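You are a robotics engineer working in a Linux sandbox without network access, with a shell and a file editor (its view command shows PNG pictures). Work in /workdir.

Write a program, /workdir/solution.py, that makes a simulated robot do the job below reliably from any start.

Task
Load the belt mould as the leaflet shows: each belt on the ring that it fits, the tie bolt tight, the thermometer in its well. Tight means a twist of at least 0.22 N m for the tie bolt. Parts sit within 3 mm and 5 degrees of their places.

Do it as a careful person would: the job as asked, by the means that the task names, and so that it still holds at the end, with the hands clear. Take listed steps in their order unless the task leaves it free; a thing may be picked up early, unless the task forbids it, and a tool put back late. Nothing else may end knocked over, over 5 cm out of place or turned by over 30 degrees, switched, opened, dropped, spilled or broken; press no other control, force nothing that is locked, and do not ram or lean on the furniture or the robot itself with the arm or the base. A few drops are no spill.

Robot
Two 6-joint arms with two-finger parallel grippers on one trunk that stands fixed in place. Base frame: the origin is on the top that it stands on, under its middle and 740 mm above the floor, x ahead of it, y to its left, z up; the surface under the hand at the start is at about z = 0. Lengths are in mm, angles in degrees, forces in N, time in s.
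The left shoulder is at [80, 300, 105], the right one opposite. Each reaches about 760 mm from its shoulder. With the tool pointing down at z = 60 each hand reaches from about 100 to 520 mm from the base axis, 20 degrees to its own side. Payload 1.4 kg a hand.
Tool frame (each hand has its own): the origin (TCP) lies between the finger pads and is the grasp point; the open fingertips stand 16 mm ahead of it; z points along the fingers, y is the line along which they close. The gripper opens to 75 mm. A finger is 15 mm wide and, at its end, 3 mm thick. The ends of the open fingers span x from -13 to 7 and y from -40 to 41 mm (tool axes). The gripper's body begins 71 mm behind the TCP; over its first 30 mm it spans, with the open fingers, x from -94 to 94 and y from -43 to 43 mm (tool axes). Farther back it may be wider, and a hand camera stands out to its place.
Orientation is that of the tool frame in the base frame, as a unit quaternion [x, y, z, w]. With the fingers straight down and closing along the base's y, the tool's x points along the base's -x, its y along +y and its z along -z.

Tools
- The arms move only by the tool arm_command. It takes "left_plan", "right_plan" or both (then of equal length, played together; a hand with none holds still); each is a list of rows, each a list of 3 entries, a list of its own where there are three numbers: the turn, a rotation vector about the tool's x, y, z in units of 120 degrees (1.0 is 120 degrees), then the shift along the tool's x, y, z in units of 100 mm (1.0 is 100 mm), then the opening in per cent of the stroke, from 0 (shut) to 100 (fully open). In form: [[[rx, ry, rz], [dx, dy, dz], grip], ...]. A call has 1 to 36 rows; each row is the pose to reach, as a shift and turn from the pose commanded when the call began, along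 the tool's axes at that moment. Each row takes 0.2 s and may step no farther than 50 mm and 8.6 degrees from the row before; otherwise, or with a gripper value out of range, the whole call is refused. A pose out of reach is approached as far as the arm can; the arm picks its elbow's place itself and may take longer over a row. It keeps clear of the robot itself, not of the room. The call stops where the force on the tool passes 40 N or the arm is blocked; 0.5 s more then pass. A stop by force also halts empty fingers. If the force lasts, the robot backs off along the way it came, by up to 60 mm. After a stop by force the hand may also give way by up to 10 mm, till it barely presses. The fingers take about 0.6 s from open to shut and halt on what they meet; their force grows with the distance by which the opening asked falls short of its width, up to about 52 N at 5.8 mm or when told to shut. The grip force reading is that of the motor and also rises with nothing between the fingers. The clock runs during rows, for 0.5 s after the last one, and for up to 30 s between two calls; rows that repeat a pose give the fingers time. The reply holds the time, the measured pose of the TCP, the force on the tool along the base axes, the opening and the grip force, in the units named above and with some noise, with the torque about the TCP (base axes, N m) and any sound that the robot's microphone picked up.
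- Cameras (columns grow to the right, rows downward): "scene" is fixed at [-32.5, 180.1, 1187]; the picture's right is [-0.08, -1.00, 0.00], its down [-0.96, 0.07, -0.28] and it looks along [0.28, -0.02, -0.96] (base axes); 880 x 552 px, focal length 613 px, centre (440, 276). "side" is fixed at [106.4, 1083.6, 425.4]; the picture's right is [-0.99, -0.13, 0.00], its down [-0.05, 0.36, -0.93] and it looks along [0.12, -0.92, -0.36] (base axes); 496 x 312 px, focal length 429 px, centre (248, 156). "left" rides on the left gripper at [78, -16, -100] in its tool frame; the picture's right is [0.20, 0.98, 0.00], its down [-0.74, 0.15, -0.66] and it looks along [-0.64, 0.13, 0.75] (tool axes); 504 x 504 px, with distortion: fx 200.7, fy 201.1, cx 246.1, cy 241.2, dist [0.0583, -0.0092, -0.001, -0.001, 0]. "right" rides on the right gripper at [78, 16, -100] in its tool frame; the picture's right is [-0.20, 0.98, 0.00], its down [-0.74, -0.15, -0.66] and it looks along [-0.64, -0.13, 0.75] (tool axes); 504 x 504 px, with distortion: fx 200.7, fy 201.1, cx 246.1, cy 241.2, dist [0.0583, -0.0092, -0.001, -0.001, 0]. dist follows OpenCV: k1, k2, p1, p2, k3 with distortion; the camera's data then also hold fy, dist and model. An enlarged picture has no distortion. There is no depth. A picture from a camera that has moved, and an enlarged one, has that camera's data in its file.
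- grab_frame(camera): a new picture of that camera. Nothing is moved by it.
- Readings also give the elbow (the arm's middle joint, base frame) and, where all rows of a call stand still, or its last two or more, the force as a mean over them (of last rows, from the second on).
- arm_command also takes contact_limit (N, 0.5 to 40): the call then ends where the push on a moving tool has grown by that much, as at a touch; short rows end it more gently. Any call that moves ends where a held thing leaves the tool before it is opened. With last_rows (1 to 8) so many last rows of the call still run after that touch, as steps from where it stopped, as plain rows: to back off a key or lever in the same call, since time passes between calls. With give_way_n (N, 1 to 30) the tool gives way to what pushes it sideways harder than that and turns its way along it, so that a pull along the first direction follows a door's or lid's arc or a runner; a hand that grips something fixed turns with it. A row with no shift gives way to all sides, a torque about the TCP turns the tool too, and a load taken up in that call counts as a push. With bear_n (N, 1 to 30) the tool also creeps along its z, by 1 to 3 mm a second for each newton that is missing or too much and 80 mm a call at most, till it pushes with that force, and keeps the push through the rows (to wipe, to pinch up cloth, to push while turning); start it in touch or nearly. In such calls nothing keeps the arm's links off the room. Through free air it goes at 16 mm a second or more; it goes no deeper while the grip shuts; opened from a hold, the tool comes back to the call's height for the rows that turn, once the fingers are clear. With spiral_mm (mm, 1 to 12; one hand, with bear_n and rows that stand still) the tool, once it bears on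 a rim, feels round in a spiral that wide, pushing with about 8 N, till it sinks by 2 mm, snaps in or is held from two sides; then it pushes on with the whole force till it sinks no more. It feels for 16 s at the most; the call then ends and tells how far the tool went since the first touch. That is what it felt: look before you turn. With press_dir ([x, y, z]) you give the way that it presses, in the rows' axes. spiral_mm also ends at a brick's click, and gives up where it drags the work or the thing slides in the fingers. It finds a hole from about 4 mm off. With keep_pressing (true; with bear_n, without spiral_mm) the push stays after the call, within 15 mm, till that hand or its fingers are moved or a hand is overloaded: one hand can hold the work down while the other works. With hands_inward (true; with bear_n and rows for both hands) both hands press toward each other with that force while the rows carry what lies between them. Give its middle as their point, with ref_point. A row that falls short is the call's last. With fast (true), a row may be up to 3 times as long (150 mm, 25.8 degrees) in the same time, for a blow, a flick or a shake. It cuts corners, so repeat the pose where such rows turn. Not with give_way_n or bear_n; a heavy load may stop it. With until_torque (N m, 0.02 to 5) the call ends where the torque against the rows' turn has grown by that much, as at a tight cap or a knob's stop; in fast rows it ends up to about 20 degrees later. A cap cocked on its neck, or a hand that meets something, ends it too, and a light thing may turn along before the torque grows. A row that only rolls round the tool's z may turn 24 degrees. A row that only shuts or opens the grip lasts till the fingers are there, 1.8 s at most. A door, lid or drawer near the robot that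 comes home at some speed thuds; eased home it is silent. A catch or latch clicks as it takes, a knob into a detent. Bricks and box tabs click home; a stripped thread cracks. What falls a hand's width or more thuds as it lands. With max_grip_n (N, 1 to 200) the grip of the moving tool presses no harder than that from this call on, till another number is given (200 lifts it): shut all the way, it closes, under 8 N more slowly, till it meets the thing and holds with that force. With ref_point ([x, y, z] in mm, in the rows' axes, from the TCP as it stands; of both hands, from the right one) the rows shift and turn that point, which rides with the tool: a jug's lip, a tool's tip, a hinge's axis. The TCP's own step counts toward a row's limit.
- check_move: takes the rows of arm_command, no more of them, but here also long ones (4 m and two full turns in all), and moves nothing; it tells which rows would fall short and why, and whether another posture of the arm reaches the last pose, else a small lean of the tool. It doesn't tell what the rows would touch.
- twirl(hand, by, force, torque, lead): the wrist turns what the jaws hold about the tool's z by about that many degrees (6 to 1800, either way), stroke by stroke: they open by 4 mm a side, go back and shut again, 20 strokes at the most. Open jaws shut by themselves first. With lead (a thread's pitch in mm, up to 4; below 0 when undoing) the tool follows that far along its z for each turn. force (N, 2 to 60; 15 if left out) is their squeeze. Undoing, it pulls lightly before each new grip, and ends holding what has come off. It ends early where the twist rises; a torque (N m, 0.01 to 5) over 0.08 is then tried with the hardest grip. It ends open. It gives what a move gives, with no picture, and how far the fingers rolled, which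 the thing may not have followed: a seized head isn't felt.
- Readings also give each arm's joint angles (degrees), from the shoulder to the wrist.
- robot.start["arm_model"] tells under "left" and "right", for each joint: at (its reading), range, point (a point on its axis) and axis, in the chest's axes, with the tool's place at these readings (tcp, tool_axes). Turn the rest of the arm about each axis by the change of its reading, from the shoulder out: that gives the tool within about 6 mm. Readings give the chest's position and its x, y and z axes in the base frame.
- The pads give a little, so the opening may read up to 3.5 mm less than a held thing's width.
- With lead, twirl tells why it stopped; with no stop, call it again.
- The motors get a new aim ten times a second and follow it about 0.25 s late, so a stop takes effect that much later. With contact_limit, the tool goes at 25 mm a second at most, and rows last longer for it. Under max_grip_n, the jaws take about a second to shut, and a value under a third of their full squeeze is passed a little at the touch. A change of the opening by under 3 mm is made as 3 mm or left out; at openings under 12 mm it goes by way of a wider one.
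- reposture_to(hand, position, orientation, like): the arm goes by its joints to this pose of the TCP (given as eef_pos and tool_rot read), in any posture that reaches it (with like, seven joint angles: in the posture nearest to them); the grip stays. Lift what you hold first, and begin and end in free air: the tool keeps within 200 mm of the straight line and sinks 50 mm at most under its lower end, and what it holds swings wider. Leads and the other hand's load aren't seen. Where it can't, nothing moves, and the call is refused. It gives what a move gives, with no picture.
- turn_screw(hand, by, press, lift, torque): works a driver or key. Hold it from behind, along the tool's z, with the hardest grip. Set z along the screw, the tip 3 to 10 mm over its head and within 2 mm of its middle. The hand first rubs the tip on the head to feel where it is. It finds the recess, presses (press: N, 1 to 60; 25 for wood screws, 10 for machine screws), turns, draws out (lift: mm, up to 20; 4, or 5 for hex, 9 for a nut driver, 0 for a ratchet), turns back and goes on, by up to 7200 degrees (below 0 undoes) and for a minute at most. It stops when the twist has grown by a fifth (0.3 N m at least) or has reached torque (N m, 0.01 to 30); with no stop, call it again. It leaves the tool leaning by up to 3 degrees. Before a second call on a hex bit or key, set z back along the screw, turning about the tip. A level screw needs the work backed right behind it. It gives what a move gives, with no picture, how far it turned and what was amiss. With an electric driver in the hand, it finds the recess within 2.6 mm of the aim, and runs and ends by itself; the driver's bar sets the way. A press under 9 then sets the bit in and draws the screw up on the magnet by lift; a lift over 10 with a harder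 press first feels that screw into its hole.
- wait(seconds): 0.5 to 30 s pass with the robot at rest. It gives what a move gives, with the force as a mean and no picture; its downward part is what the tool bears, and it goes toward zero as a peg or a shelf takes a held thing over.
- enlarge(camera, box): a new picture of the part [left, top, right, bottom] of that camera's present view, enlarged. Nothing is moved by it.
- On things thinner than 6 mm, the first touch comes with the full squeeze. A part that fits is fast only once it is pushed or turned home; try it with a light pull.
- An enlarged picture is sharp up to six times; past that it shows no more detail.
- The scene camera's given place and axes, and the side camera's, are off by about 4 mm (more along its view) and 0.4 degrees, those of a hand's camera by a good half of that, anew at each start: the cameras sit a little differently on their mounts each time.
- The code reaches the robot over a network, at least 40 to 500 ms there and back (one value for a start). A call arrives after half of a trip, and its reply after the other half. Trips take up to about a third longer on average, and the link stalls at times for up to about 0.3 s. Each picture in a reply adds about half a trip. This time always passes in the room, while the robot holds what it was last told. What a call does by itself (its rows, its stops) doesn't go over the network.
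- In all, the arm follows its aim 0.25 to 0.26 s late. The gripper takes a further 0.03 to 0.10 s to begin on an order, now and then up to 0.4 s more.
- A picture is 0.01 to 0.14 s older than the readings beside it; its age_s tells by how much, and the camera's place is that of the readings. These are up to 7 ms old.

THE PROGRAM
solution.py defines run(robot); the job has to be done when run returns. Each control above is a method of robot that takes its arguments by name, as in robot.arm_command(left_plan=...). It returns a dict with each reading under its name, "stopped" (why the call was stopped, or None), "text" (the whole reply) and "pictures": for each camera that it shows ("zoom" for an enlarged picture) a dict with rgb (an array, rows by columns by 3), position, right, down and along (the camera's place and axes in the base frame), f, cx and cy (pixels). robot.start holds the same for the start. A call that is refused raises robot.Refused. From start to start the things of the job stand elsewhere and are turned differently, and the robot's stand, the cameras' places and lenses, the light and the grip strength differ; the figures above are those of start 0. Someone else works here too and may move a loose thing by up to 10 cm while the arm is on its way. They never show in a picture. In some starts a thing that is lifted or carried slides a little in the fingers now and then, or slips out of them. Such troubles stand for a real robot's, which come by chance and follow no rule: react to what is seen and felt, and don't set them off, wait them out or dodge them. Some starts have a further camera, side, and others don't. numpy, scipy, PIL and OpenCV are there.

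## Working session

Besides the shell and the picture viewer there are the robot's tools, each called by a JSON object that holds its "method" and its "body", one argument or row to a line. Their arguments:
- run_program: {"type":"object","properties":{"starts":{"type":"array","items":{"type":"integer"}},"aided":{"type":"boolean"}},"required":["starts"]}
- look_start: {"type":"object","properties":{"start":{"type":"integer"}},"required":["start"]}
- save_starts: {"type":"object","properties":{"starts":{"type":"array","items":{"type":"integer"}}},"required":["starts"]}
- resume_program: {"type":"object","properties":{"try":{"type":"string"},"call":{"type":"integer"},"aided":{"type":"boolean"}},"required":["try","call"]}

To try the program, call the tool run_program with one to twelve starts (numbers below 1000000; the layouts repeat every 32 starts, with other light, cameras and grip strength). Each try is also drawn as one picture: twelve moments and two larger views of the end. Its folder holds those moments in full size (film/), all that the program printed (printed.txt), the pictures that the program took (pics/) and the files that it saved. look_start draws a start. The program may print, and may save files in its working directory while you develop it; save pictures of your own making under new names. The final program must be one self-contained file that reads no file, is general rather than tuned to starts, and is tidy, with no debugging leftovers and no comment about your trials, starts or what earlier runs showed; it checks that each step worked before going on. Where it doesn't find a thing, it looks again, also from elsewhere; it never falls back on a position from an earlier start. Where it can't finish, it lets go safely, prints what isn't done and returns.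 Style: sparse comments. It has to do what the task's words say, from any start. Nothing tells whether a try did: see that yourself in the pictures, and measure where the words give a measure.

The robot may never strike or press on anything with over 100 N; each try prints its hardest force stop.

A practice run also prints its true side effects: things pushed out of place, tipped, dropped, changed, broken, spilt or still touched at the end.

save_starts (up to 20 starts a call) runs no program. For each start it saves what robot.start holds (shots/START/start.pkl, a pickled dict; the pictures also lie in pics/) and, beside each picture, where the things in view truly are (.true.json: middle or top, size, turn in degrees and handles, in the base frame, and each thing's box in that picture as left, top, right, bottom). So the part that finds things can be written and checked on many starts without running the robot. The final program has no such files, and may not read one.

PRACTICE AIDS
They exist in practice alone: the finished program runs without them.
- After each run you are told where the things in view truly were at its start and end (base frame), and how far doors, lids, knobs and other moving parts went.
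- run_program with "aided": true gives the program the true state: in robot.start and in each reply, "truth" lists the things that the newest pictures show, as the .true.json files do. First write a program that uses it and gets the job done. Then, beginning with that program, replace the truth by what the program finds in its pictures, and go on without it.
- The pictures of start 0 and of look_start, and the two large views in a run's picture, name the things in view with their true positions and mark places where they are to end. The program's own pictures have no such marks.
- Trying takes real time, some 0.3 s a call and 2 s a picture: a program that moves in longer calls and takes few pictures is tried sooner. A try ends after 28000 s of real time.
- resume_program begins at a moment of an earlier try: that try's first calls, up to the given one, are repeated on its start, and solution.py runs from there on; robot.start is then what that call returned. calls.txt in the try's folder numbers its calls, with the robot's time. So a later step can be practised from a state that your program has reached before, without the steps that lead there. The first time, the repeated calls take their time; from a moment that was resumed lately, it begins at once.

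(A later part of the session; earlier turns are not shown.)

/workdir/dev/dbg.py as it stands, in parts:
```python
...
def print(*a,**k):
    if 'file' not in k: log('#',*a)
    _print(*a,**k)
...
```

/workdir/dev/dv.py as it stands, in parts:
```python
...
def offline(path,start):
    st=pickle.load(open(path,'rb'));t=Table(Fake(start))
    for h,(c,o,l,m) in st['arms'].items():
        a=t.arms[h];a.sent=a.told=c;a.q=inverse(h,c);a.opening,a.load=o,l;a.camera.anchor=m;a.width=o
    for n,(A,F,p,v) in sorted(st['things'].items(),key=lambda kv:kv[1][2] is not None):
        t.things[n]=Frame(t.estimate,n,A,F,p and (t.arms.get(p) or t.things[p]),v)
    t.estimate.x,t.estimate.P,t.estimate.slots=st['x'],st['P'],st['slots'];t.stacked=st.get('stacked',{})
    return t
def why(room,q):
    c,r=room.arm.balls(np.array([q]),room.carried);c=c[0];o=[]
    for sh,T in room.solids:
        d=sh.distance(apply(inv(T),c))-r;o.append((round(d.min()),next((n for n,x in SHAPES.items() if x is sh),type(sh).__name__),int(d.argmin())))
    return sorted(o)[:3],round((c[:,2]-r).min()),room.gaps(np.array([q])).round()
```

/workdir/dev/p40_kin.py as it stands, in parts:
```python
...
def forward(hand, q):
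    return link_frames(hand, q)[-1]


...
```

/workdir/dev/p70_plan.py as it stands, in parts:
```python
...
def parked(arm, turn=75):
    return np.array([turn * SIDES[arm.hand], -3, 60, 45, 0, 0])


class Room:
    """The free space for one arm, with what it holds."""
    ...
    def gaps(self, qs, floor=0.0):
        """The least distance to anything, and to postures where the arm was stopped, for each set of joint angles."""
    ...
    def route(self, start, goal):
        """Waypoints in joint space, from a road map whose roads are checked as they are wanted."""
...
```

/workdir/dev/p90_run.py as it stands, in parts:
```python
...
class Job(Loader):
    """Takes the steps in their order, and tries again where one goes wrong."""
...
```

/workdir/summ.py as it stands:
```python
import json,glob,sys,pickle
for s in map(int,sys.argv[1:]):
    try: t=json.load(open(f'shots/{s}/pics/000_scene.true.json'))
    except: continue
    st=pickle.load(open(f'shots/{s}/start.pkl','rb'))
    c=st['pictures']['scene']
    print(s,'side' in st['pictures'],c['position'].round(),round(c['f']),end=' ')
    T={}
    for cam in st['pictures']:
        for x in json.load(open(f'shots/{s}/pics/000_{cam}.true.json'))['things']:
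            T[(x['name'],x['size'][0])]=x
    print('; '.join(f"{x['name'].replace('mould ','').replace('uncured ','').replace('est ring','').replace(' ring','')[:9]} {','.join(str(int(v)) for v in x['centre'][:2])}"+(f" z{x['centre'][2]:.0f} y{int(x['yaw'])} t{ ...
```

```bash
cd /workdir && cat lg vv mk && ls runs/032_start51 | head -30 && grep -n "c39[0-9] \|c38[5-9] " runs/032_start51/log.txt | cut -c1-260 | head -60
```

```text
#!/bin/bash
# lg RUN [regex to drop] [from call]
f=$(ls -d /workdir/runs/$1*|head -1)/log.txt
awk -v c=${3:-0} '{n=substr($2,2)+0; if(n>=c) print}' $f | grep -Ev "${2:-see .* OK}" | cut -c6-190 | sed 's/  */ /g; s/\[ /[/g; s/ \]/]/g; s/\. / /g'
#!/usr/bin/env python
import sys,glob
from PIL import Image
import os;os.path.exists("/workdir/m.png") and os.remove("/workdir/m.png")
r=glob.glob(f'/workdir/runs/{sys.argv[1]}*')[0];w=int(sys.argv[2]);cols=int(sys.argv[3]);fs=[]
for a in sys.argv[4:]:
    if '-' in a:
        lo,hi=map(int,a.split('-'));fs+=[f for f in sorted(glob.glob(r+'/v*.jpg')) if lo<=int(f[-7:-4])<=hi]
    elif a[0]=='p': fs+=sorted(glob.glob(r+'/pics/%03d_*.png'%int(a[1:])))
    elif a[0]=='f': fs+=[sorted(glob.glob(r+'/film/*'))[int(a[1:])]]
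    else: fs+=glob.glob(r+"/v%03d.jpg"%int(a))
from PIL import ImageDraw
ims=[Image.open(f).convert('RGB') for f in fs];ims=[i.resize((w,w*i.height//i.width),Image.LANCZOS) for i in ims]
h=max(i.height for i in ims);cols=min(cols,len(ims));W=Image.new('RGB',(w*cols,h*-(-len(ims)//cols)))
for k,(i,f) in enumerate(zip(ims,fs)):
    ImageDraw.Draw(i).text((3,3),f.split('/')[-1][:-4],fill=(255,0,255));W.paste(i,(k%cols*w,k//cols*h))
W.save('/workdir/m.png')
#!/bin/bash
cd /workdir; if [ -z "$1" ]; then cat dev/p[0-9]*.py > solution.py; else cat dev/p[0-9]*.py dev/dbg.py dev/$1.py > solution.py; fi; python -m pyflakes solution.py 2>/dev/null | head; python -m py_compile solution.py
calls.txt
ck_114.pkl
ck_128.pkl
ck_162.pkl
ck_180.pkl
ck_196.pkl
ck_201.pkl
ck_216.pkl
ck_231.pkl
ck_248.pkl
ck_273.pkl
ck_290.pkl
ck_341.pkl
ck_36.pkl
ck_394.pkl
ck_397.pkl
ck_400.pkl
ck_402.pkl
ck_504.pkl
ck_56.pkl
ck_570.pkl
ck_71.pkl
ck_91.pkl
film
film.png
log.txt
pics
printed.txt
s014.jpg
s140.jpg
731:1464 c385   grip (62,) {} 62.0 0.1
732:1466 c386 idle -0.0 lag -0.0
733:1469 c387   settle left 1 err [-0.   0.5 -1. ] 0.3 q [-22.   2. 102.  80.   2. -99.] F [-0.9, 0.0, 0.0] w 62.0 dr [ 0.   0.   0.  -0.1  0.   0.1]
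734:1472 c388   grip (0,) {'max_grip_n': 36} 33.7 33.0
735:1490 c390 twist 0 -5.6 0.3 33.7 lag 3.0 tcp 0.26 [0.07, -1.21, 0.16]
736:1493 c391 twist 0 -0.3 0.44 33.7 lag 3.7 tcp 0.36 [-0.39, -1.77, 0.37]
737:1496 c392 twist 0 5.3 0.53 33.7 lag 4.1 tcp 0.45 [-0.23, -2.13, 0.09]
738:1498 c393   grip (62,) {} 61.7 0.0
739:1499 c394 checkpoint 394
740:1499 c394 >> insert thermometer
741:1500 c394 plan thermometer 0.5s direct [0.2 0. ] stations 40
742:1500 c394 pick thermometer left axis [0.5 0.  0.9] at [-12.5   0.  -11.1]
743:1533 c395   TRUE largest mould  0 [305. 200.  31.] -> [389. -20.  31.] tilt 0
744:1533 c395   TRUE uncured belt 60 [305. 199.  32.] -> [388. -20.  32.] tilt 0
745:1533 c395   TRUE large mould ri 0 [305. 200.  52.] -> [389. -20.  52.] tilt 0
746:1533 c395   TRUE uncured belt 54 [304. 200.  53.] -> [388. -20.  53.] tilt 0
747:1533 c395   TRUE medium mould r 0 [305. 200.  73.] -> [389. -19.  73.] tilt 0
748:1533 c395   TRUE uncured belt 48 [304. 200.  74.] -> [389. -19.  74.] tilt 0
749:1533 c395   TRUE small mould ri 0 [305. 200.  94.] -> [389. -19.  94.] tilt 0
750:1533 c395   TRUE uncured belt 42 [305. 200.  95.] -> [390. -20.  95.] tilt 0
751:1533 c395   TRUE smallest mould 0 [305. 200. 115.] -> [389. -20. 115.] tilt 0
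752:1533 c395   TRUE uncured belt 36 [305. 200. 116.] -> [389. -19. 116.] tilt 0
753:1533 c395   TRUE mould cover 0 [305. 200. 132.] -> [389. -20. 132.] tilt 0
754:1533 c395   TRUE thrust collar 0 [305. 200. 145.] -> [389. -20. 145.] tilt 0
755:1533 c395   TRUE dial thermomet 0 [406. -78.  34.] -> [ 407. -128.   34.] tilt 180
756:1533 c395   TRUE tie bolt 0 [305. 200.  94.] -> [389. -20.  94.] tilt 0
757:1533 c395   TRUE mould base 0 [305. 200.  24.] -> [389. -20.  24.] tilt 0
758:1533 c395   TRUE bolt holder 0 [ 455. -130.   45.] -> [ 457. -133.   45.] tilt 0
759:1533 c395   settle left 21 err [-1.6 38.1 22.4] 4.8 q [-45.  36.  58.  62.   2.   2.] F [-0.7, 8.5, 10.6] w 32.3 dr [ 0.  -0.   0.1  0.3  0.1 -0. ]
760:1535 c396    see left thermometer no sup 0.10 sh 1.00 moved [1.1 0.4 0.3] 0.1
761:1535 c396    see left thermometer no sup 0.14 sh 0.91 moved [19.7  1.2  0.2] 0.1
762:1541 c397 survey left 2s [] missing ['thermometer']
763:1541 c397 # thermometer was not where it had been seen
764:1541 c397 >> recover thermometer was not where it had been seen 1
765:1541 c397 checkpoint 397
766:1541 c397 >> look_from_above ['thermometer']
767:1571 c398   TRUE largest mould  0 [389. -20.  31.] -> [403. 523.  31.] tilt 0
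768:1571 c398   TRUE uncured belt 60 [388. -20.  32.] -> [404. 523.  32.] tilt 0
769:1571 c398   TRUE large mould ri 0 [389. -20.  52.] -> [403. 523.  52.] tilt 0
770:1571 c398   TRUE uncured belt 54 [388. -20.  53.] -> [404. 523.  53.] tilt 0
771:1571 c398   TRUE medium mould r 0 [389. -19.  73.] -> [403. 523.  73.] tilt 0
772:1571 c398   TRUE uncured belt 48 [389. -19.  74.] -> [403. 523.  74.] tilt 0
773:1571 c398   TRUE small mould ri 0 [389. -19.  94.] -> [403. 523.  94.] tilt 0
774:1571 c398   TRUE uncured belt 42 [390. -20.  95.] -> [403. 524.  95.] tilt 0
775:1571 c398   TRUE smallest mould 0 [389. -20. 115.] -> [403. 523. 115.] tilt 0
776:1571 c398   TRUE uncured belt 36 [389. -19. 116.] -> [403. 523. 116.] tilt 0
777:1571 c398   TRUE mould cover 0 [389. -20. 132.] -> [404. 523. 132.] tilt 0
778:1571 c398   TRUE thrust collar 0 [389. -20. 145.] -> [404. 523. 145.] tilt 0
779:1571 c398   TRUE dial thermomet 0 [ 407. -128.   34.] -> [ 414. -133.   34.] tilt 180
780:1571 c398   TRUE tie bolt 0 [389. -20.  94.] -> [404. 523.  94.] tilt 0
781:1571 c398   TRUE mould base 0 [389. -20.  24.] -> [404. 523.  24.] tilt 0
782:1571 c398 # left arm stopped: stopped in row 21 (left hand): the arm was blocked; the commanded pose is now the measured one
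783:1571 c398 >> recover left arm stopped: stopped in row 21 (left hand): the arm was blocked; the commanded pose is now the measured one 2
784:1577 c399   TRUE largest mould  0 [403. 523.  31.] -> [433. 437.  31.] tilt 0
785:1577 c399   TRUE uncured belt 60 [404. 523.  32.] -> [434. 436.  32.] tilt 0
786:1577 c399   TRUE large mould ri 0 [403. 523.  52.] -> [433. 437.  52.] tilt 0
787:1577 c399   TRUE uncured belt 54 [404. 523.  53.] -> [433. 436.  53.] tilt 0
788:1577 c399   TRUE medium mould r 0 [403. 523.  73.] -> [433. 437.  73.] tilt 0
789:1577 c399   TRUE uncured belt 48 [403. 523.  74.] -> [433. 437.  74.] tilt 0
790:1577 c399   TRUE small mould ri 0 [403. 523.  94.] -> [433. 437.  94.] tilt 0
```

```bash
cd /workdir && grep -n ">>\|#\|TRUE" runs/032_start80/log.txt | cut -c1-220 | tail -90
```

```text
1179:3126 c594 # thermometer does not come over its hole
1180:3126 c594 >> recover thermometer does not come over its hole 4
1182:3155 c596   TRUE dial thermomet 0 [304. -71.  96.] -> [299. -62. 119.] tilt 4
1184:3155 c596 >> lay_aside thermometer
1185:3156 c596 >> set_down left [161.7   0.2  -0.2]
1186:3179 c597   TRUE dial thermomet 0 [299. -62. 119.] -> [168.   8.  90.] tilt 4
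1187:3187 c598   TRUE dial thermomet 0 [168.   8.  90.] -> [148.  19.  55.] tilt 6
1190:3197 c600   TRUE dial thermomet 0 [148.  19.  55.] -> [150.   7.  36.] tilt 4
1192:3204 c601   TRUE dial thermomet 0 [150.   7.  36.] -> [152.   4.  36.] tilt 4
1195:3214 c603   TRUE dial thermomet 0 [153.   5.  37.] -> [205. -97.  34.] tilt 180
1202:3224 c606 # thermometer was not where it had been seen
1203:3224 c606 >> recover thermometer was not where it had been seen 5
1205:3224 c606 >> insert thermometer
1216:3267 c616   TRUE dial thermomet 0 [206. -98.  34.] -> [205. -96.  69.] tilt 179
1218:3279 c618   TRUE dial thermomet 0 [205. -96.  69.] -> [233. -15. 173.] tilt 114
1219:3286 c619   TRUE dial thermomet 0 [233. -15. 173.] -> [220.   6. 195.] tilt 92
1231:3340 c632   TRUE dial thermomet 0 [220.   6. 195.] -> [304. -68. 113.] tilt 1
1261:3375 c642   TRUE dial thermomet 0 [304. -68. 113.] -> [305. -68.  87.] tilt 0
1294:3423 c652   TRUE dial thermomet 0 [305. -69.  87.] -> [306. -66.  90.] tilt 0
1414:3544 c686 # thermometer does not come over its hole
1415:3544 c686 >> recover thermometer does not come over its hole 6
1417:3549 c688   TRUE dial thermomet 0 [306. -67.  89.] -> [306. -68. 119.] tilt 0
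1419:3549 c688 >> lay_aside thermometer
1420:3550 c688 >> set_down right [139.  113.1   2.1]
1421:3565 c689   TRUE largest mould  0 [305. -19.  31.] -> [306. -14.  31.] tilt 0
1422:3565 c689   TRUE uncured belt 60 [306. -20.  32.] -> [306. -15.  32.] tilt 0
1423:3565 c689   TRUE large mould ri 0 [306. -19.  52.] -> [306. -15.  52.] tilt 0
1424:3565 c689   TRUE uncured belt 54 [306. -20.  53.] -> [306. -15.  53.] tilt 0
1425:3565 c689   TRUE medium mould r 0 [305. -20.  73.] -> [306. -15.  73.] tilt 0
1426:3565 c689   TRUE uncured belt 48 [305. -20.  74.] -> [305. -15.  74.] tilt 0
1427:3565 c689   TRUE small mould ri 0 [306. -20.  94.] -> [306. -15.  94.] tilt 0
1428:3565 c689   TRUE uncured belt 42 [306. -20.  95.] -> [306. -15.  95.] tilt 0
1429:3565 c689   TRUE smallest mould 0 [306. -19. 115.] -> [306. -14. 115.] tilt 0
1430:3565 c689   TRUE uncured belt 36 [306. -19. 116.] -> [306. -15. 116.] tilt 0
1431:3565 c689   TRUE mould cover 0 [305. -19. 132.] -> [306. -14. 132.] tilt 0
1432:3565 c689   TRUE thrust collar 0 [305. -19. 145.] -> [305. -14. 145.] tilt 0
1433:3565 c689   TRUE dial thermomet 0 [306. -68. 119.] -> [218.   1. 103.] tilt 64
1434:3565 c689   TRUE tie bolt 0 [305. -19.  94.] -> [305. -14.  94.] tilt 0
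1435:3565 c689   TRUE mould base 0 [305. -19.  24.] -> [305. -14.  24.] tilt 0
1436:3565 c689 # right arm stopped: row 25 (row 25: the arm would meet the other arm; short by 4.0 mm and 1.0 degrees)
1437:3565 c689 >> clear_hands
1438:3565 c689 >> lay_aside thermometer
1439:3566 c689 >> set_down right [139.  113.1   2.1]
1440:3586 c690   TRUE dial thermomet 0 [218.   1. 103.] -> [179.  33.  37.] tilt 76
1441:3586 c690 # right arm stopped: row 26 (row 26: the arm would meet the other arm; short by 10.0 mm and 1.0 degrees)
1442:3586 c690 >> recover right arm stopped: row 26 (row 26: the arm would meet the other arm; short by 10.0 mm and 1.0 degrees) 1
1445:3620 c693   TRUE dial thermomet 0 [179.  33.  37.] -> [220.  19.  62.] tilt 78
1446:3620 c693 >> clear_hands
1447:3620 c693 >> lay_aside thermometer
1448:3620 c693 >> set_down right [139.  113.1   2.1]
1449:3632 c694   TRUE dial thermomet 0 [220.  19.  62.] -> [194.  29.  50.] tilt 72
1450:3632 c694 # right arm stopped: row 9 (row 9: the arm would meet the other arm; short by 6.0 mm and 1.0 degrees)
1451:3632 c694 >> recover right arm stopped: row 9 (row 9: the arm would meet the other arm; short by 6.0 mm and 1.0 degrees) 2
1454:3674 c697   TRUE dial thermomet 0 [193.  30.  50.] -> [207.  28.  61.] tilt 79
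1455:3674 c697 >> lay_aside thermometer
1456:3675 c697 >> set_down right [139.  113.1   2.1]
1457:3696 c698   TRUE dial thermomet 0 [207.  28.  61.] -> [189.  34.  51.] tilt 73
1458:3696 c698 # right arm stopped: row 9 (row 9: the arm would meet the other arm; short by 9.0 mm and 1.0 degrees)
1459:3696 c698 >> recover right arm stopped: row 9 (row 9: the arm would meet the other arm; short by 9.0 mm and 1.0 degrees) 3
1461:3714 c700   TRUE dial thermomet 0 [189.  34.  51.] -> [199.  32.  60.] tilt 80
1462:3714 c700 >> clear_hands
1463:3714 c700 >> lay_aside thermometer
1464:3714 c700 >> set_down right [139.  113.1   2.1]
1465:3733 c701   TRUE largest mould  0 [306. -14.  31.] -> [306.  -9.  31.] tilt 0
1466:3733 c701   TRUE uncured belt 60 [306. -15.  32.] -> [307.  -9.  32.] tilt 0
1467:3733 c701   TRUE large mould ri 0 [306. -15.  52.] -> [306.  -9.  52.] tilt 0
1468:3733 c701   TRUE uncured belt 54 [306. -15.  53.] -> [307.  -9.  53.] tilt 0
1469:3733 c701   TRUE medium mould r 0 [306. -15.  73.] -> [306.  -9.  73.] tilt 0
1470:3733 c701   TRUE uncured belt 48 [306. -15.  74.] -> [306.  -9.  74.] tilt 0
1471:3733 c701   TRUE small mould ri 0 [306. -15.  94.] -> [307.  -9.  94.] tilt 0
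1472:3733 c701   TRUE uncured belt 42 [306. -14.  95.] -> [307.  -9.  95.] tilt 0
1473:3733 c701   TRUE smallest mould 0 [306. -14. 115.] -> [307.  -9. 115.] tilt 0
1474:3733 c701   TRUE uncured belt 36 [307. -14. 116.] -> [307.  -8. 116.] tilt 0
1475:3733 c701   TRUE mould cover 0 [306. -14. 132.] -> [306.  -8. 132.] tilt 0
1476:3733 c701   TRUE thrust collar 0 [306. -14. 145.] -> [306.  -8. 145.] tilt 0
1477:3733 c701   TRUE dial thermomet 0 [199.  32.  60.] -> [191.  38.  51.] tilt 74
1478:3733 c701   TRUE tie bolt 0 [305. -14.  94.] -> [306.  -9.  94.] tilt 0
1479:3733 c701   TRUE mould base 0 [305. -14.  24.] -> [306.  -9.  24.] tilt 0
1480:3733 c701 # right arm stopped: row 8 (row 8: the arm would meet the other arm; short by 5.0 mm and 1.0 degrees)
1481:3733 c701 >> recover right arm stopped: row 8 (row 8: the arm would meet the other arm; short by 5.0 mm and 1.0 degrees) 4
1483:3752 c703   TRUE dial thermomet 0 [191.  39.  51.] -> [202.  35.  62.] tilt 80
1484:3752 c703 >> lay_aside thermometer
1485:3753 c703 >> set_down right [138.7 -22.8   2.1]
1486:3772 c704   TRUE dial thermomet 0 [202.  35.  62.] -> [158. -24. 102.] tilt 68
1487:3772 c704 # right arm stopped: row 22 (row 22: the arm would meet the other arm; short by 3.0 mm and 2.0 degrees)
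1488:3772 c704 >> recover right arm stopped: row 22 (row 22: the arm would meet the other arm; short by 3.0 mm and 2.0 degrees) 5
1489:3780 c705 # left arm stopped: row 3 (row 3: the arm would meet the other arm; short by 4.0 mm and 0.0 degrees)
1490:3780 c705 >> recover left arm stopped: row 3 (row 3: the arm would meet the other arm; short by 4.0 mm and 0.0 degrees) 6
1491:3784 c706 # left arm stopped: row 1 (row 1: the arm would meet the other arm; short by 11.0 mm and 1.0 degrees)
1492:3784 c706 # Not done: insert thermometer
```

```bash
cd /workdir && grep -n ">>\|#\|TRUE mould base\|TRUE dial\|seen by\|pick \|plan " runs/032_start80/log.txt | cut -c1-200 | awk -F'[ :]+' '{n=substr($3,2)+0; if(n>=300 && n<600) print}' | head -120
```

```text
559:1181 c316 >> insert bolt
560:1182 c316 plan bolt 0.8s direct [0. 0.] stations 96
561:1182 c316 pick bolt right axis [-0.9  0.   0.4] at [108.1   0.  -40.8]
572:1216 c328 >> set_down right [119.3 -73.1   3.4]
586:1275 c339 pick bolt right axis [-1.   0.  -0.1] at [117.8   0.   20.5]
617:1330 c357 bolt seen by ['left'] 2.9 1.13
638:1353 c364 bolt seen by ['left'] 1.5 0.77
661:1384 c373 bolt seen by ['left'] 1.3 0.83
683:1407 c380 bolt seen by ['left'] 0.9 0.62
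695:1428 c385 bolt seen by ['left', 'scene'] [  1.2   0.1 -21.8] 1.1631568008776223
708:1453 c389 >> tighten bolt
774:1872 c452 # right arm stopped: row 1 (row 1: the arm can't take that pose from this posture; short by 0.0 mm and 4.0 degrees)
775:1872 c452 >> recover right arm stopped: row 1 (row 1: the arm can't take that pose from this posture; short by 0.0 mm and 4.0 degrees) 1
777:1873 c453 >> insert thermometer
778:1874 c453 plan thermometer 0.5s direct [0.5 0.1] stations 40
779:1874 c453 pick thermometer right axis [1. 0. 0.] at [-23.5   0.    8. ]
793:1888 c454   TRUE mould base 0 [305.   0.  24.] -> [305. -19.  24.] tilt 0
794:1888 c454 # right arm stopped: stopped in row 16 (right hand): the held thing left the tool; the commanded pose is now the measured one
795:1888 c454 >> recover right arm stopped: stopped in row 16 (right hand): the held thing left the tool; the commanded pose is now the measured one 2
797:1890 c455 >> insert thermometer
798:1891 c455 plan thermometer 0.5s direct [0.5 0.1] stations 40
799:1891 c455 pick thermometer right axis [1. 0. 0.] at [-23.5   0.    8. ]
806:1927 c463   TRUE dial thermomet 0 [ 413. -260.   31.] -> [ 412. -260.   67.] tilt 90
808:1937 c465   TRUE dial thermomet 0 [ 412. -260.   67.] -> [445. -33. 225.] tilt 92
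809:1943 c466   TRUE dial thermomet 0 [445. -33. 225.] -> [395.  -2. 296.] tilt 90
812:1945 c467 pick thermometer left axis [-0.3  0.  -0.9] at [19.7  0.  66.3]
825:2027 c483   TRUE dial thermomet 0 [396.  -3. 295.] -> [ 318. -101.  168.] tilt 15
826:2037 c484   TRUE dial thermomet 0 [ 318. -101.  168.] -> [301. -67. 116.] tilt 2
853:2072 c492 thermometer seen by [] 1.9 1.32
855:2091 c494   TRUE dial thermomet 0 [301. -67. 116.] -> [304. -72.  94.] tilt 1
879:2167 c500 thermometer seen by [] 7.7 1.31
907:2236 c508 thermometer seen by [] 8.0 1.3
935:2297 c516 thermometer seen by [] 7.0 1.3
964:2392 c525 thermometer seen by [] 7.1 1.3
993:2480 c534 thermometer seen by [] 7.5 1.28
996:2502 c536 # thermometer does not come over its hole
997:2502 c536 >> recover thermometer does not come over its hole 3
999:2523 c538   TRUE dial thermomet 0 [304. -71.  96.] -> [296. -62. 122.] tilt 4
1002:2523 c538 >> insert thermometer
1003:2545 c540   TRUE dial thermomet 0 [296. -62. 123.] -> [298. -63. 118.] tilt 3
1031:2611 c548 thermometer seen by [] 5.1 1.32
1033:2637 c550   TRUE dial thermomet 0 [297. -63. 118.] -> [303. -71. 100.] tilt 1
1061:2698 c557 thermometer seen by [] 6.5 1.28
1089:2788 c565 thermometer seen by [] 5.9 1.3
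1118:2880 c573 thermometer seen by [] 5.8 1.3
1146:2984 c582 thermometer seen by [] 6.6 1.3
1175:3082 c591 thermometer seen by [] 7.5 1.32
1179:3126 c594 # thermometer does not come over its hole
1180:3126 c594 >> recover thermometer does not come over its hole 4
1182:3155 c596   TRUE dial thermomet 0 [304. -71.  96.] -> [299. -62. 119.] tilt 4
1184:3155 c596 >> lay_aside thermometer
1185:3156 c596 >> set_down left [161.7   0.2  -0.2]
1186:3179 c597   TRUE dial thermomet 0 [299. -62. 119.] -> [168.   8.  90.] tilt 4
1187:3187 c598   TRUE dial thermomet 0 [168.   8.  90.] -> [148.  19.  55.] tilt 6
```

```bash
cd /workdir && cat runs/032_start78/log.txt | grep -v "see .* OK" | cut -c1-220 | head -60; echo; cat runs/032_start82/log.txt | grep -v "see .* OK" | cut -c1-260 | head -30
```

```text
   6 c2 >> look_from_above ['base', 'leaflet', 'ring 60', 'belt 60', 'ring 54', 'belt 54', 'ring 48', 'belt 48', 'ring 42', 'belt 42', 'ring 36', 'belt 36', 'cover', 'collar', 'bolt', 'thermometer']
  51 c14 survey scene 19s  missing []
  66 c17   settle left 23 err [-1.   0.4 -1. ] 0.2 q [-27.  -4. 110.  74.  -0.  -0.] F [-1.4, 0.5, -0.3] w 75.0 dr [ 0.  0.  0.  0.  0. -0.]
  71 c18    see left ring 36 no sup 0.52 sh 1.00 moved [-0.1 -0.1 -0.2] 0.0
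  75 c19   settle left 9 err [1.9 0.7 0.3] 0.2 q [-66. -10. 107.  70. -13.  39.] F [-0.4, -0.8, -0.5] w 75.0 dr [ 0.  -0.   0.   0.1  0.   0. ]
  86 c22   settle left 18 err [-0.2 -0.   0. ] 0.3 q [ 32. -20. 119.  77.   3. -29.] F [-0.3, -0.3, -0.6] w 75.0 dr [-0.   0.   0.   0.1 -0.1  0.1]
  90 c23    see left ring 60 no sup 0.55 sh 0.82 moved [ 0.  -0.3 -0.5] 0.0
  96 c24   settle left 12 err [ 0.1 -0.1  0.1] 0.2 q [-21.   0.  93.  74. -12.  37.] F [0.8, -0.3, 0.2] w 75.0 dr [-0.   0.  -0.   0.1 -0.  -0. ]
 111 c28   settle right 29 err [-1.  -1.  -1.3] 0.4 q [68. -1. 88. 73.  1.  0.] F [0.5, -1.4, -1.0] w 75.0 dr [-0.  0.  0.  0. -0.  0.]
 114 c29    see right ring 48 no sup 0.54 sh 0.95 moved [ 0.  -0.1 -0.2] 0.0
 117 c30   settle right 7 err [0.5 0.4 0.4] 0.2 q [ 48.  -9. 114.  77.   1.  28.] F [-0.3, 0.4, -0.9] w 75.0 dr [-0.   0.1 -0.   0.   0.1 -0. ]
 137 c33   settle right 23 err [ 0.7  1.1 -0.3] 0.3 q [134. -20. 122.  83.  -3. -26.] F [-1.9, -0.4, 1.3] w 75.0 dr [-0.  0. -0. -0. -0. -0.]
 147 c34 # no free way for the right arm
 147 c34 >> recover no free way for the right arm 1
 147 c34 >> look_from_above ['base', 'leaflet', 'ring 60', 'belt 60', 'ring 54', 'belt 54', 'ring 48', 'belt 48', 'ring 42', 'belt 42', 'ring 36', 'belt 36', 'cover', 'collar', 'bolt', 'thermometer']
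 157 c34 # no free way for the right arm
 157 c34 >> recover no free way for the right arm 2
 157 c34 >> look_from_above ['base', 'leaflet', 'ring 60', 'belt 60', 'ring 54', 'belt 54', 'ring 48', 'belt 48', 'ring 42', 'belt 42', 'ring 36', 'belt 36', 'cover', 'collar', 'bolt', 'thermometer']
 168 c34 # no free way for the right arm
 168 c34 >> recover no free way for the right arm 3
 168 c34 >> look_from_above ['base', 'leaflet', 'ring 60', 'belt 60', 'ring 54', 'belt 54', 'ring 48', 'belt 48', 'ring 42', 'belt 42', 'ring 36', 'belt 36', 'cover', 'collar', 'bolt', 'thermometer']
 180 c34 # no free way for the right arm
 180 c34 >> recover no free way for the right arm 4
 180 c34 >> look_from_above ['base', 'leaflet', 'ring 60', 'belt 60', 'ring 54', 'belt 54', 'ring 48', 'belt 48', 'ring 42', 'belt 42', 'ring 36', 'belt 36', 'cover', 'collar', 'bolt', 'thermometer']
 190 c34 # no free way for the right arm
 190 c34 >> recover no free way for the right arm 5
 190 c34 >> look_from_above ['base', 'leaflet', 'ring 60', 'belt 60', 'ring 54', 'belt 54', 'ring 48', 'belt 48', 'ring 42', 'belt 42', 'ring 36', 'belt 36', 'cover', 'collar', 'bolt', 'thermometer']
 201 c34 # no free way for the right arm
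 201 c34 >> recover no free way for the right arm 6
 201 c34 >> look_from_above ['base', 'leaflet', 'ring 60', 'belt 60', 'ring 54', 'belt 54', 'ring 48', 'belt 48', 'ring 42', 'belt 42', 'ring 36', 'belt 36', 'cover', 'collar', 'bolt', 'thermometer']
 213 c34 # no free way for the right arm
 213 c34 >> clear_hands
 224 c34 # no free way for the right arm
 224 c34 >> recover no free way for the right arm 1
 224 c34 >> clear_hands
 234 c34 # no free way for the right arm
 234 c34 >> recover no free way for the right arm 2
 234 c34 >> clear_hands
 245 c34 # no free way for the right arm
 245 c34 >> recover no free way for the right arm 3
 245 c34 >> clear_hands
 255 c34 # no free way for the right arm
 255 c34 >> recover no free way for the right arm 4
 255 c34 >> clear_hands
 266 c34 # no free way for the right arm
 266 c34 >> recover no free way for the right arm 5
 266 c34 >> clear_hands
 276 c34 # no free way for the right arm
 276 c34 >> recover no free way for the right arm 6
 276 c34 >> clear_hands
 286 c34 # no free way for the right arm
 286 c34 # Not done: stack ring 60, stack belt 60, stack ring 54, stack belt 54, stack ring 48, stack belt 48, stack ring 42, stack belt 42, stack ring 36, stack belt 36, stack cover, stack collar, insert bolt, tighten b

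   7 c2 >> look_from_above ['base', 'leaflet', 'ring 60', 'belt 60', 'ring 54', 'belt 54', 'ring 48', 'belt 48', 'ring 42', 'belt 42', 'ring 36', 'belt 36', 'cover', 'collar', 'bolt', 'thermometer']
  43 c14 survey scene 10s  missing ['base', 'leaflet', 'ring 60', 'ring 42', 'ring 36']
  77 c26 survey scene 4s [('ring 36', array([372., 671.,  13.])), ('ring 60', array([305., 536.,  13.])), ('ring 42', array([217., 527.,  13.]))] missing ['base', 'leaflet']
 108 c38 survey scene 2s [] missing ['base', 'leaflet']
 138 c50 survey scene 1s [] missing ['base', 'leaflet']
 138 c50 # the mould base is nowhere to be seen
 138 c50 >> recover the mould base is nowhere to be seen 1
 138 c50 >> look_from_above ['base', 'leaflet', 'ring 60', 'belt 60', 'ring 54', 'belt 54', 'ring 48', 'belt 48', 'ring 42', 'belt 42', 'ring 36', 'belt 36', 'cover', 'collar', 'bolt', 'thermometer']
 162 c62 survey scene 1s [] missing ['base', 'leaflet']
 189 c74 survey scene 2s [] missing ['base', 'leaflet']
 214 c86 survey scene 1s [] missing ['base', 'leaflet']
 238 c98 survey scene 1s [] missing ['base', 'leaflet']
 238 c98 # the mould base is nowhere to be seen
 238 c98 >> recover the mould base is nowhere to be seen 2
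 238 c98 >> look_from_above ['base', 'leaflet', 'ring 60', 'belt 60', 'ring 54', 'belt 54', 'ring 48', 'belt 48', 'ring 42', 'belt 42', 'ring 36', 'belt 36', 'cover', 'collar', 'bolt', 'thermometer']
 262 c110 survey scene 1s [] missing ['base', 'leaflet']
 284 c122 survey scene 1s [] missing ['base', 'leaflet']
 308 c134 survey scene 1s [] missing ['base', 'leaflet']
 332 c146 survey scene 1s [] missing ['base', 'leaflet']
 332 c146 # the mould base is nowhere to be seen
 332 c146 >> recover the mould base is nowhere to be seen 3
 332 c146 >> look_from_above ['base', 'leaflet', 'ring 60', 'belt 60', 'ring 54', 'belt 54', 'ring 48', 'belt 48', 'ring 42', 'belt 42', 'ring 36', 'belt 36', 'cover', 'collar', 'bolt', 'thermometer']
 353 c158 survey scene 1s [] missing ['base', 'leaflet']
 381 c170 survey scene 1s [] missing ['base', 'leaflet']
 408 c182 survey scene 1s [] missing ['base', 'leaflet']
 434 c194 survey scene 1s [] missing ['base', 'leaflet']
 434 c194 # the mould base is nowhere to be seen
 434 c194 >> recover the mould base is nowhere to be seen 4
 434 c194 >> look_from_above ['base', 'leaflet', 'ring 60', 'belt 60', 'ring 54', 'belt 54', 'ring 48', 'belt 48', 'ring 42', 'belt 42', 'ring 36', 'belt 36', 'cover', 'collar', 'bolt', 'thermometer']
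 457 c206 survey scene 1s [] missing ['base', 'leaflet']
```

```bash
cd /workdir && python - <<'E'
from PIL import Image
ims=[Image.open(f'runs/032_start82/s{n:03d}.jpg').resize((880,552)) for n in (14,26,38,50)]
W=Image.new('RGB',(1760,1104))
for k,i in enumerate(ims): W.paste(i,(k%2*880,k//2*552))
W.save('m.png')
E
python summ.py 18 14 | head -60; cat dev/dv.py
```

```text
18 True [-167.  345. 1484.] 758 larg 303,535; belt 39,105; large 336,376; belt 141,43; medium -50,609; belt 373,183; small 216,526; belt 173,201; small 369,669; belt 389,98; cover 7,434; thrust co 342,303; dial ther 307,-4 z19 y179 t90; tie bolt 304,130 z12 y-157 t84; leaflet 527,376; roll of b 520,-230
14 True [-159.  182. 1465.] 758 larg 637,539; belt 0,-188; large 300,343; belt 234,-56; medium 209,391; belt 176,-141; small 405,439; belt 183,165; small 544,372; belt 131,21; cover 653,295; thrust co 498,297; dial ther 197,-62 z19 y99 t90; tie bolt 386,-4 z12 y161 t84; roll of b 170,-495; bolt hold 230,-202 z45 y-135 t0
import json,pickle,glob,sys,time,os
from PIL import Image
for f in sorted(glob.glob('/workdir/dev/p[0-9][0-9]_*.py')): exec(compile(open(f).read(),f,'exec'))
np.set_printoptions(precision=2,suppress=True,linewidth=170)
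def loadpic(f):
    d=json.load(open(f[:-4]+'.json'));d['rgb']=np.array(Image.open(f).convert('RGB'));return d
def truth(s):
    T={}
    for f in glob.glob(f'/workdir/shots/{s%32}/pics/*.true.json')+glob.glob(f'/workdir/shots/{s%32+32}/pics/*.true.json'):
        for x in json.load(open(f))['things']:
            n=x['name'];d=int(x['size'][0])
            k=f'ring{d}' if n.endswith('ring') else f'belt{d}' if n.endswith('belt') else n.split()[-1]
            T[k]=x
    return T
def dots(im,view,shape,T,f,steel=False,r=12):
    v=view.part(apply(T,shape.centre),shape.bound,steel);k=Contour(v,shape,T)
    if len(k.px):
        for p,o in zip(k.px-v.c+view.c,k.offsets(2.3)):
            cv2.circle(im,tuple(np.int32(f(p)*16)),r,(0,255,0) if abs(o)<1.3 else (255,0,0),-1,cv2.LINE_AA,4)
def draw(view,items,z=1,r=12):
    im=cv2.resize(view.rgb,None,fx=z,fy=z,interpolation=cv2.INTER_CUBIC)
    for sh,T in items: dots(im,view,sh,T,lambda p:(p+.5)*z-.5,sh in(BOLT,THERMOMETER,LEAFLET),r)
    return im
def crop(view,shape,T,w=200,text='',steel=False,k=1.25):
    c=view.project(apply(T,shape.centre));r=shape.bound*view.scale(apply(T,shape.centre))*k;z=w/2/r
    im=cv2.warpAffine(view.rgb,np.array([[z,0,w/2-z*c[0]],[0,z,w/2-z*c[1]]]),(w,w),flags=cv2.INTER_CUBIC)
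    dots(im,view,shape,T,lambda p:(p-c)*z+w/2,steel)
    cv2.putText(im,text,(2,12),0,0.42,(255,0,255),1)
    return im
def tile(ims,cols,out='/workdir/m.png',w=None):
    if w: ims=[cv2.resize(i,(w,int(w*i.shape[0]/i.shape[1])),interpolation=cv2.INTER_AREA) for i in ims]
    h=max(i.shape[0] for i in ims);w=max(i.shape[1] for i in ims)
    W=np.zeros((h*((len(ims)+cols-1)//cols),w*cols,3),np.uint8)
    for k,i in enumerate(ims): W[k//cols*h:k//cols*h+i.shape[0],k%cols*w:k%cols*w+i.shape[1]]=i
    Image.fromarray(W).save(out)

class Fake:
    Refused=Exception
    def __init__(s,start): s.start=pickle.load(open(f'/workdir/shots/{start%32}/start.pkl','rb'))
def offline(path,start):
    st=pickle.load(open(path,'rb'));t=Table(Fake(start))
    for h,(c,o,l,m) in st['arms'].items():
        a=t.arms[h];a.sent=a.told=c;a.q=inverse(h,c);a.opening,a.load=o,l;a.camera.anchor=m;a.width=o
    for n,(A,F,p,v) in sorted(st['things'].items(),key=lambda kv:kv[1][2] is not None):
        t.things[n]=Frame(t.estimate,n,A,F,p and (t.arms.get(p) or t.things[p]),v)
    t.estimate.x,t.estimate.P,t.estimate.slots=st['x'],st['P'],st['slots'];t.stacked=st.get('stacked',{})
    return t
def why(room,q):
    c,r=room.arm.balls(np.array([q]),room.carried);c=c[0];o=[]
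    for sh,T in room.solids:
        d=sh.distance(apply(inv(T),c))-r;o.append((round(d.min()),next((n for n,x in SHAPES.items() if x is sh),type(sh).__name__),int(d.argmin())))
    return sorted(o)[:3],round((c[:,2]-r).min()),room.gaps(np.array([q])).round()
```

View /workdir/m.png

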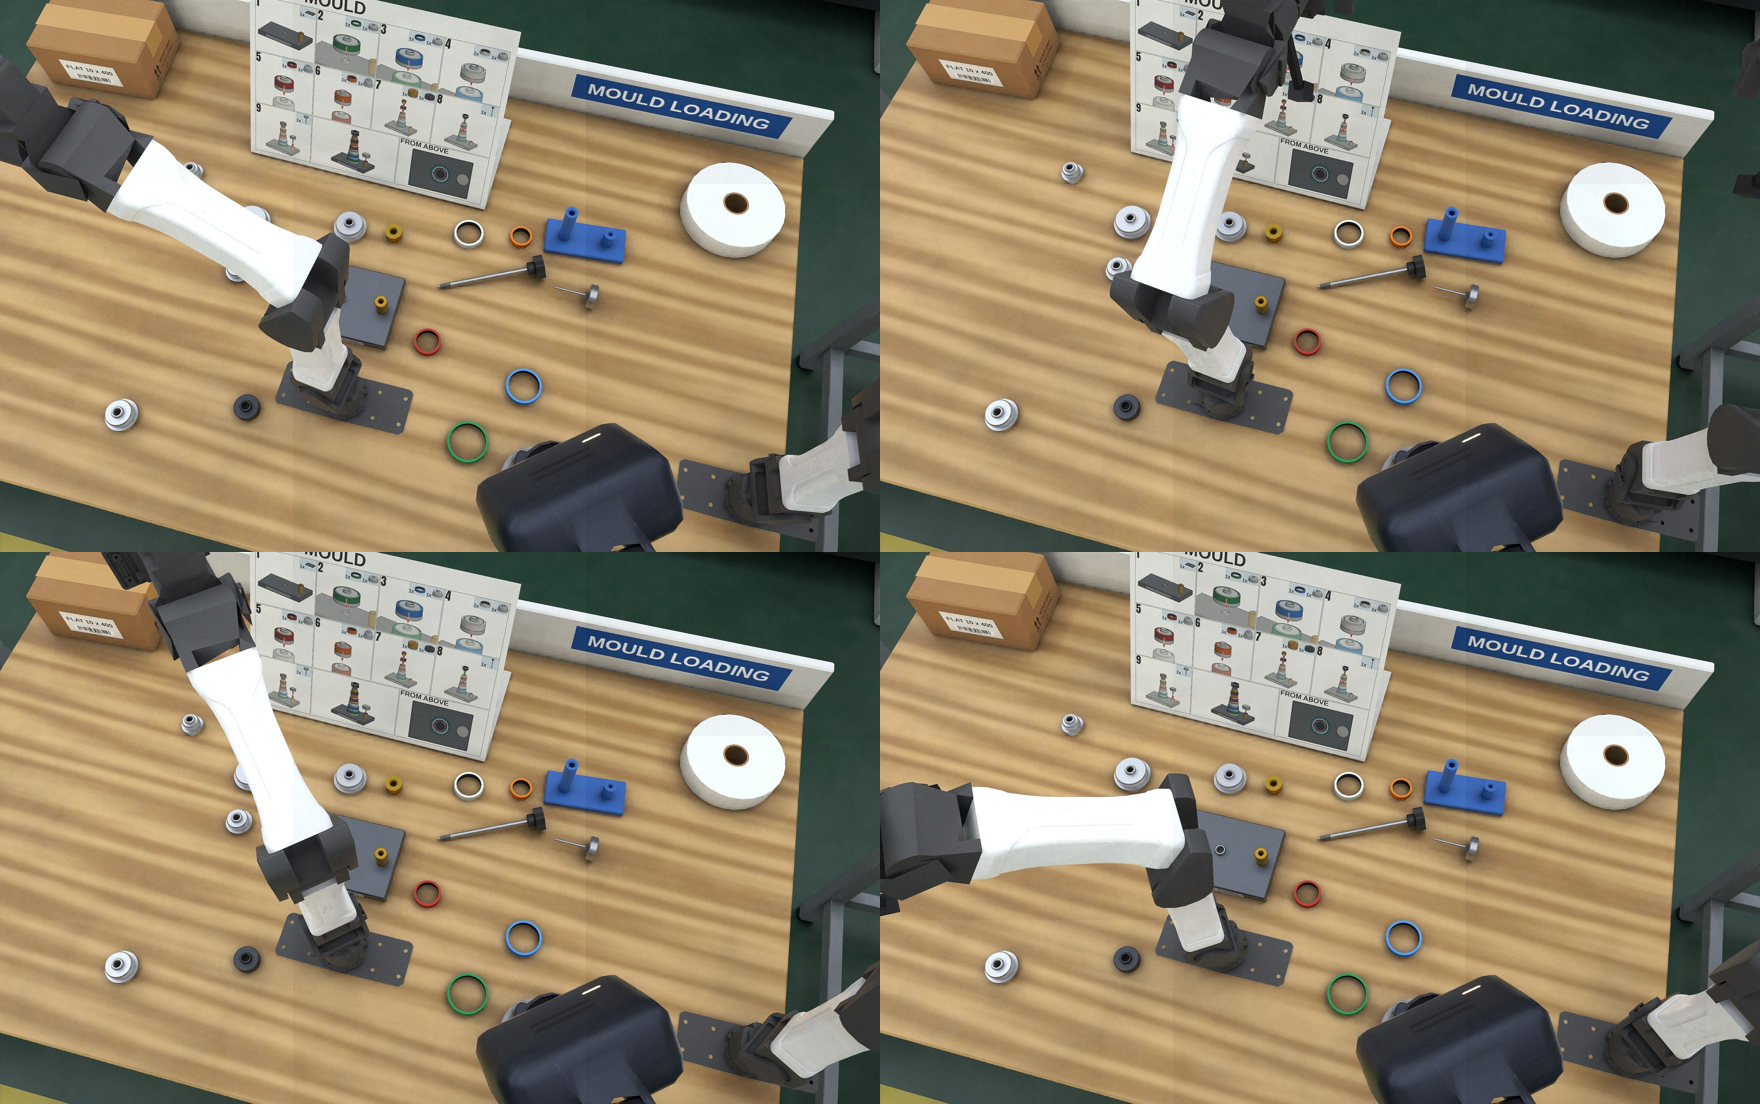

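```bash
cd /workdir && cat dev/t34.py | head -50; ls runs/030_start46 | grep ck | head -3; python - <<'E'
from PIL import Image
Image.open('runs/032_start78/s014.jpg').resize((1100,690)).save('m.png')
E
```

```text
from dv import *
for s,c,n in ((47,402,'thermometer'),(48,399,'thermometer'),(46,None,'belt 60'),(50,None,'cover'),(41,None,'belt 42')):
    c=c or max(int(f.split('_')[-1][:-4]) for f in glob.glob(f'../runs/030_start{s}/ck_*'))
    t=offline(f'../runs/030_start{s}/ck_{c}.pkl',s);j=Job(t)
    if n in RODS:
        t.put(n,t[n],4);t.bed_down(n);T=t[n];print(s,'tip',T[:3,3],'axis',T[:3,2],'dial',apply(T,62*UP))
    t0=time.time();r=j.ratings(n,t[n]);print(s,n,t[n][:3,3],r.min(1),np.isfinite(r).sum(1),time.time()-t0)
    a,h=np.unravel_index(r.argmin(),r.shape);arm=j.arms[a];sp,_=j.stances(arm,n,t[n],HOLDS[n]);q=arm.joints(t[n]@sp[h]@inv(HOLDS[n][h].T))
    print('   ',arm.hand,q.round(),why(Room(t,arm,HOLDS[n][h].opening,[n],True),q))
ck_101.pkl
ck_33.pkl
ck_63.pkl
```

View /workdir/m.png

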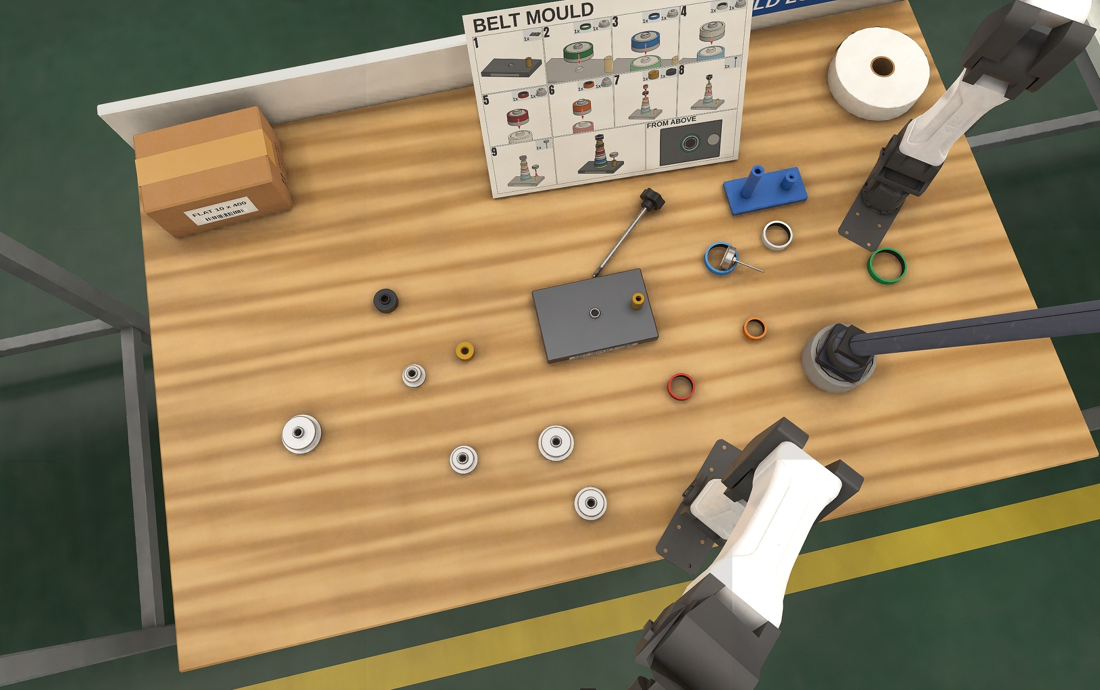

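```bash
cd /workdir/dev && cat > t40.py <<'E'
from dv import *
t=offline('../runs/030_start46/ck_33.pkl',46);j=Job(t)
L,R=j.arms
L.q=parked(L);R.q=np.array([134.,-20,122,83,-3,-26])
room=Room(t,R)
print(why(room,R.q))
for turn in range(134,40,-8):
    q=R.q.copy();q[0]=turn;print(turn,why(room,q))
for goal in (parked(R),np.array([60.,0,90,74,0,0])):
    t0=time.time()
    try: print(np.round(room.route(R.q,goal)),time.time()-t0)
    except Trouble as e: print(e,time.time()-t0)
E
python t40.py
```

```text
([(64, 'belt 60', 0), (76, 'Lathe', 68), (102, 'holder', 0)], 51, array([22.]))
134 ([(64, 'belt 60', 0), (76, 'Lathe', 68), (102, 'holder', 0)], 51, array([22.]))
126 ([(56, 'Lathe', 65), (64, 'belt 60', 0), (100, 'holder', 0)], 51, array([22.]))
118 ([(35, 'Lathe', 13), (64, 'belt 60', 0), (98, 'holder', 0)], 51, array([22.]))
110 ([(12, 'Lathe', 13), (64, 'belt 60', 0), (96, 'holder', 0)], 51, array([12.]))
102 ([(0, 'Lathe', 13), (64, 'belt 60', 0), (94, 'holder', 0)], 51, array([0.]))
94 ([(4, 'Lathe', 13), (65, 'belt 60', 0), (93, 'holder', 0)], 51, array([4.]))
86 ([(21, 'Lathe', 13), (66, 'belt 60', 0), (91, 'holder', 0)], 51, array([21.]))
78 ([(47, 'Lathe', 13), (67, 'belt 60', 0), (90, 'holder', 0)], 51, array([22.]))
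70 ([(69, 'belt 60', 0), (76, 'Lathe', 13), (80, 'holder', 43)], 51, array([22.]))
62 ([(68, 'holder', 49), (70, 'belt 60', 0), (101, 'Lathe', 71)], 51, array([22.]))
54 ([(61, 'holder', 51), (72, 'belt 60', 0), (110, 'belt 48', 49)], 51, array([22.]))
46 ([(60, 'holder', 53), (74, 'belt 60', 0), (104, 'leaflet', 43)], 51, array([22.]))
[[134. -20. 122.  83.  -3. -26.]
 [ 94. -42. 114.  83.   4. -50.]
 [-75.  -3.  60.  45.   0.   0.]] 8.606428146362305
no free way for the right arm 6.787932872772217
```

```bash
cd /workdir/dev && cat > t41.py <<'E'
from dv import *
t=offline('../runs/030_start46/ck_33.pkl',46);j=Job(t)
L,R=j.arms
L.q=parked(L)
room=Room(t,R)
qs=np.array([[101,a,b,c,0,0] for a in range(-80,0,5) for b in range(10,140,5) for c in (60,75,83)],float)
g=np.min([room.gaps(qs+[d,0,0,0,0,0],10) for d in (-15,-8,0,8,15)],0)
for i in np.argsort(-g)[:400:20]: print(qs[i],g[i].round(),forward('right',qs[i])[:3,3].round())
E
python t41.py
```

```text
[101. -60. 100.  60.   0.   0.] 41.0 [  35. -171.  378.]
[101. -40.  45.  75.   0.   0.] 41.0 [  49. -245.  555.]
[101. -40.  80.  75.   0.   0.] 41.0 [  29. -142.  392.]
[101. -35.  65.  60.   0.   0.] 41.0 [  26. -124.  519.]
[101. -35.  30.  83.   0.   0.] 41.0 [  54. -269.  567.]
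[101. -40. 100.  83.   0.   0.] 41.0 [  33. -161.  263.]
[101. -50.  85.  83.   0.   0.] 41.0 [  41. -201.  358.]
[101. -45.  15.  83.   0.   0.] 41.0 [  83. -421.  583.]
[101. -45.  35.  83.   0.   0.] 41.0 [  65. -325.  551.]
[101. -55.  75.  60.   0.   0.] 41.0 [  46. -226.  506.]
[101. -50.  45.  83.   0.   0.] 41.0 [  64. -319.  520.]
[101. -15.  15.  75.   0.   0.] 41.0 [  34. -167.  625.]
[101. -15.  25.  83.   0.   0.] 41.0 [  27. -130.  555.]
[101. -20.  20.  60.   0.   0.] 41.0 [  41. -202.  680.]
[101. -25.  15.  60.   0.   0.] 41.0 [  56. -281.  696.]
[101. -30.  50.  83.   0.   0.] 41.0 [  33. -163.  487.]
[101. -35.  20.  83.   0.   0.] 41.0 [  63. -313.  592.]
[101. -35.  75.  83.   0.   0.] 41.0 [  30. -145.  380.]
[101. -35.  20.  75.   0.   0.] 41.0 [  64. -322.  624.]
[101. -50.  25.  75.   0.   0.] 40.0 [  84. -425.  592.]
```

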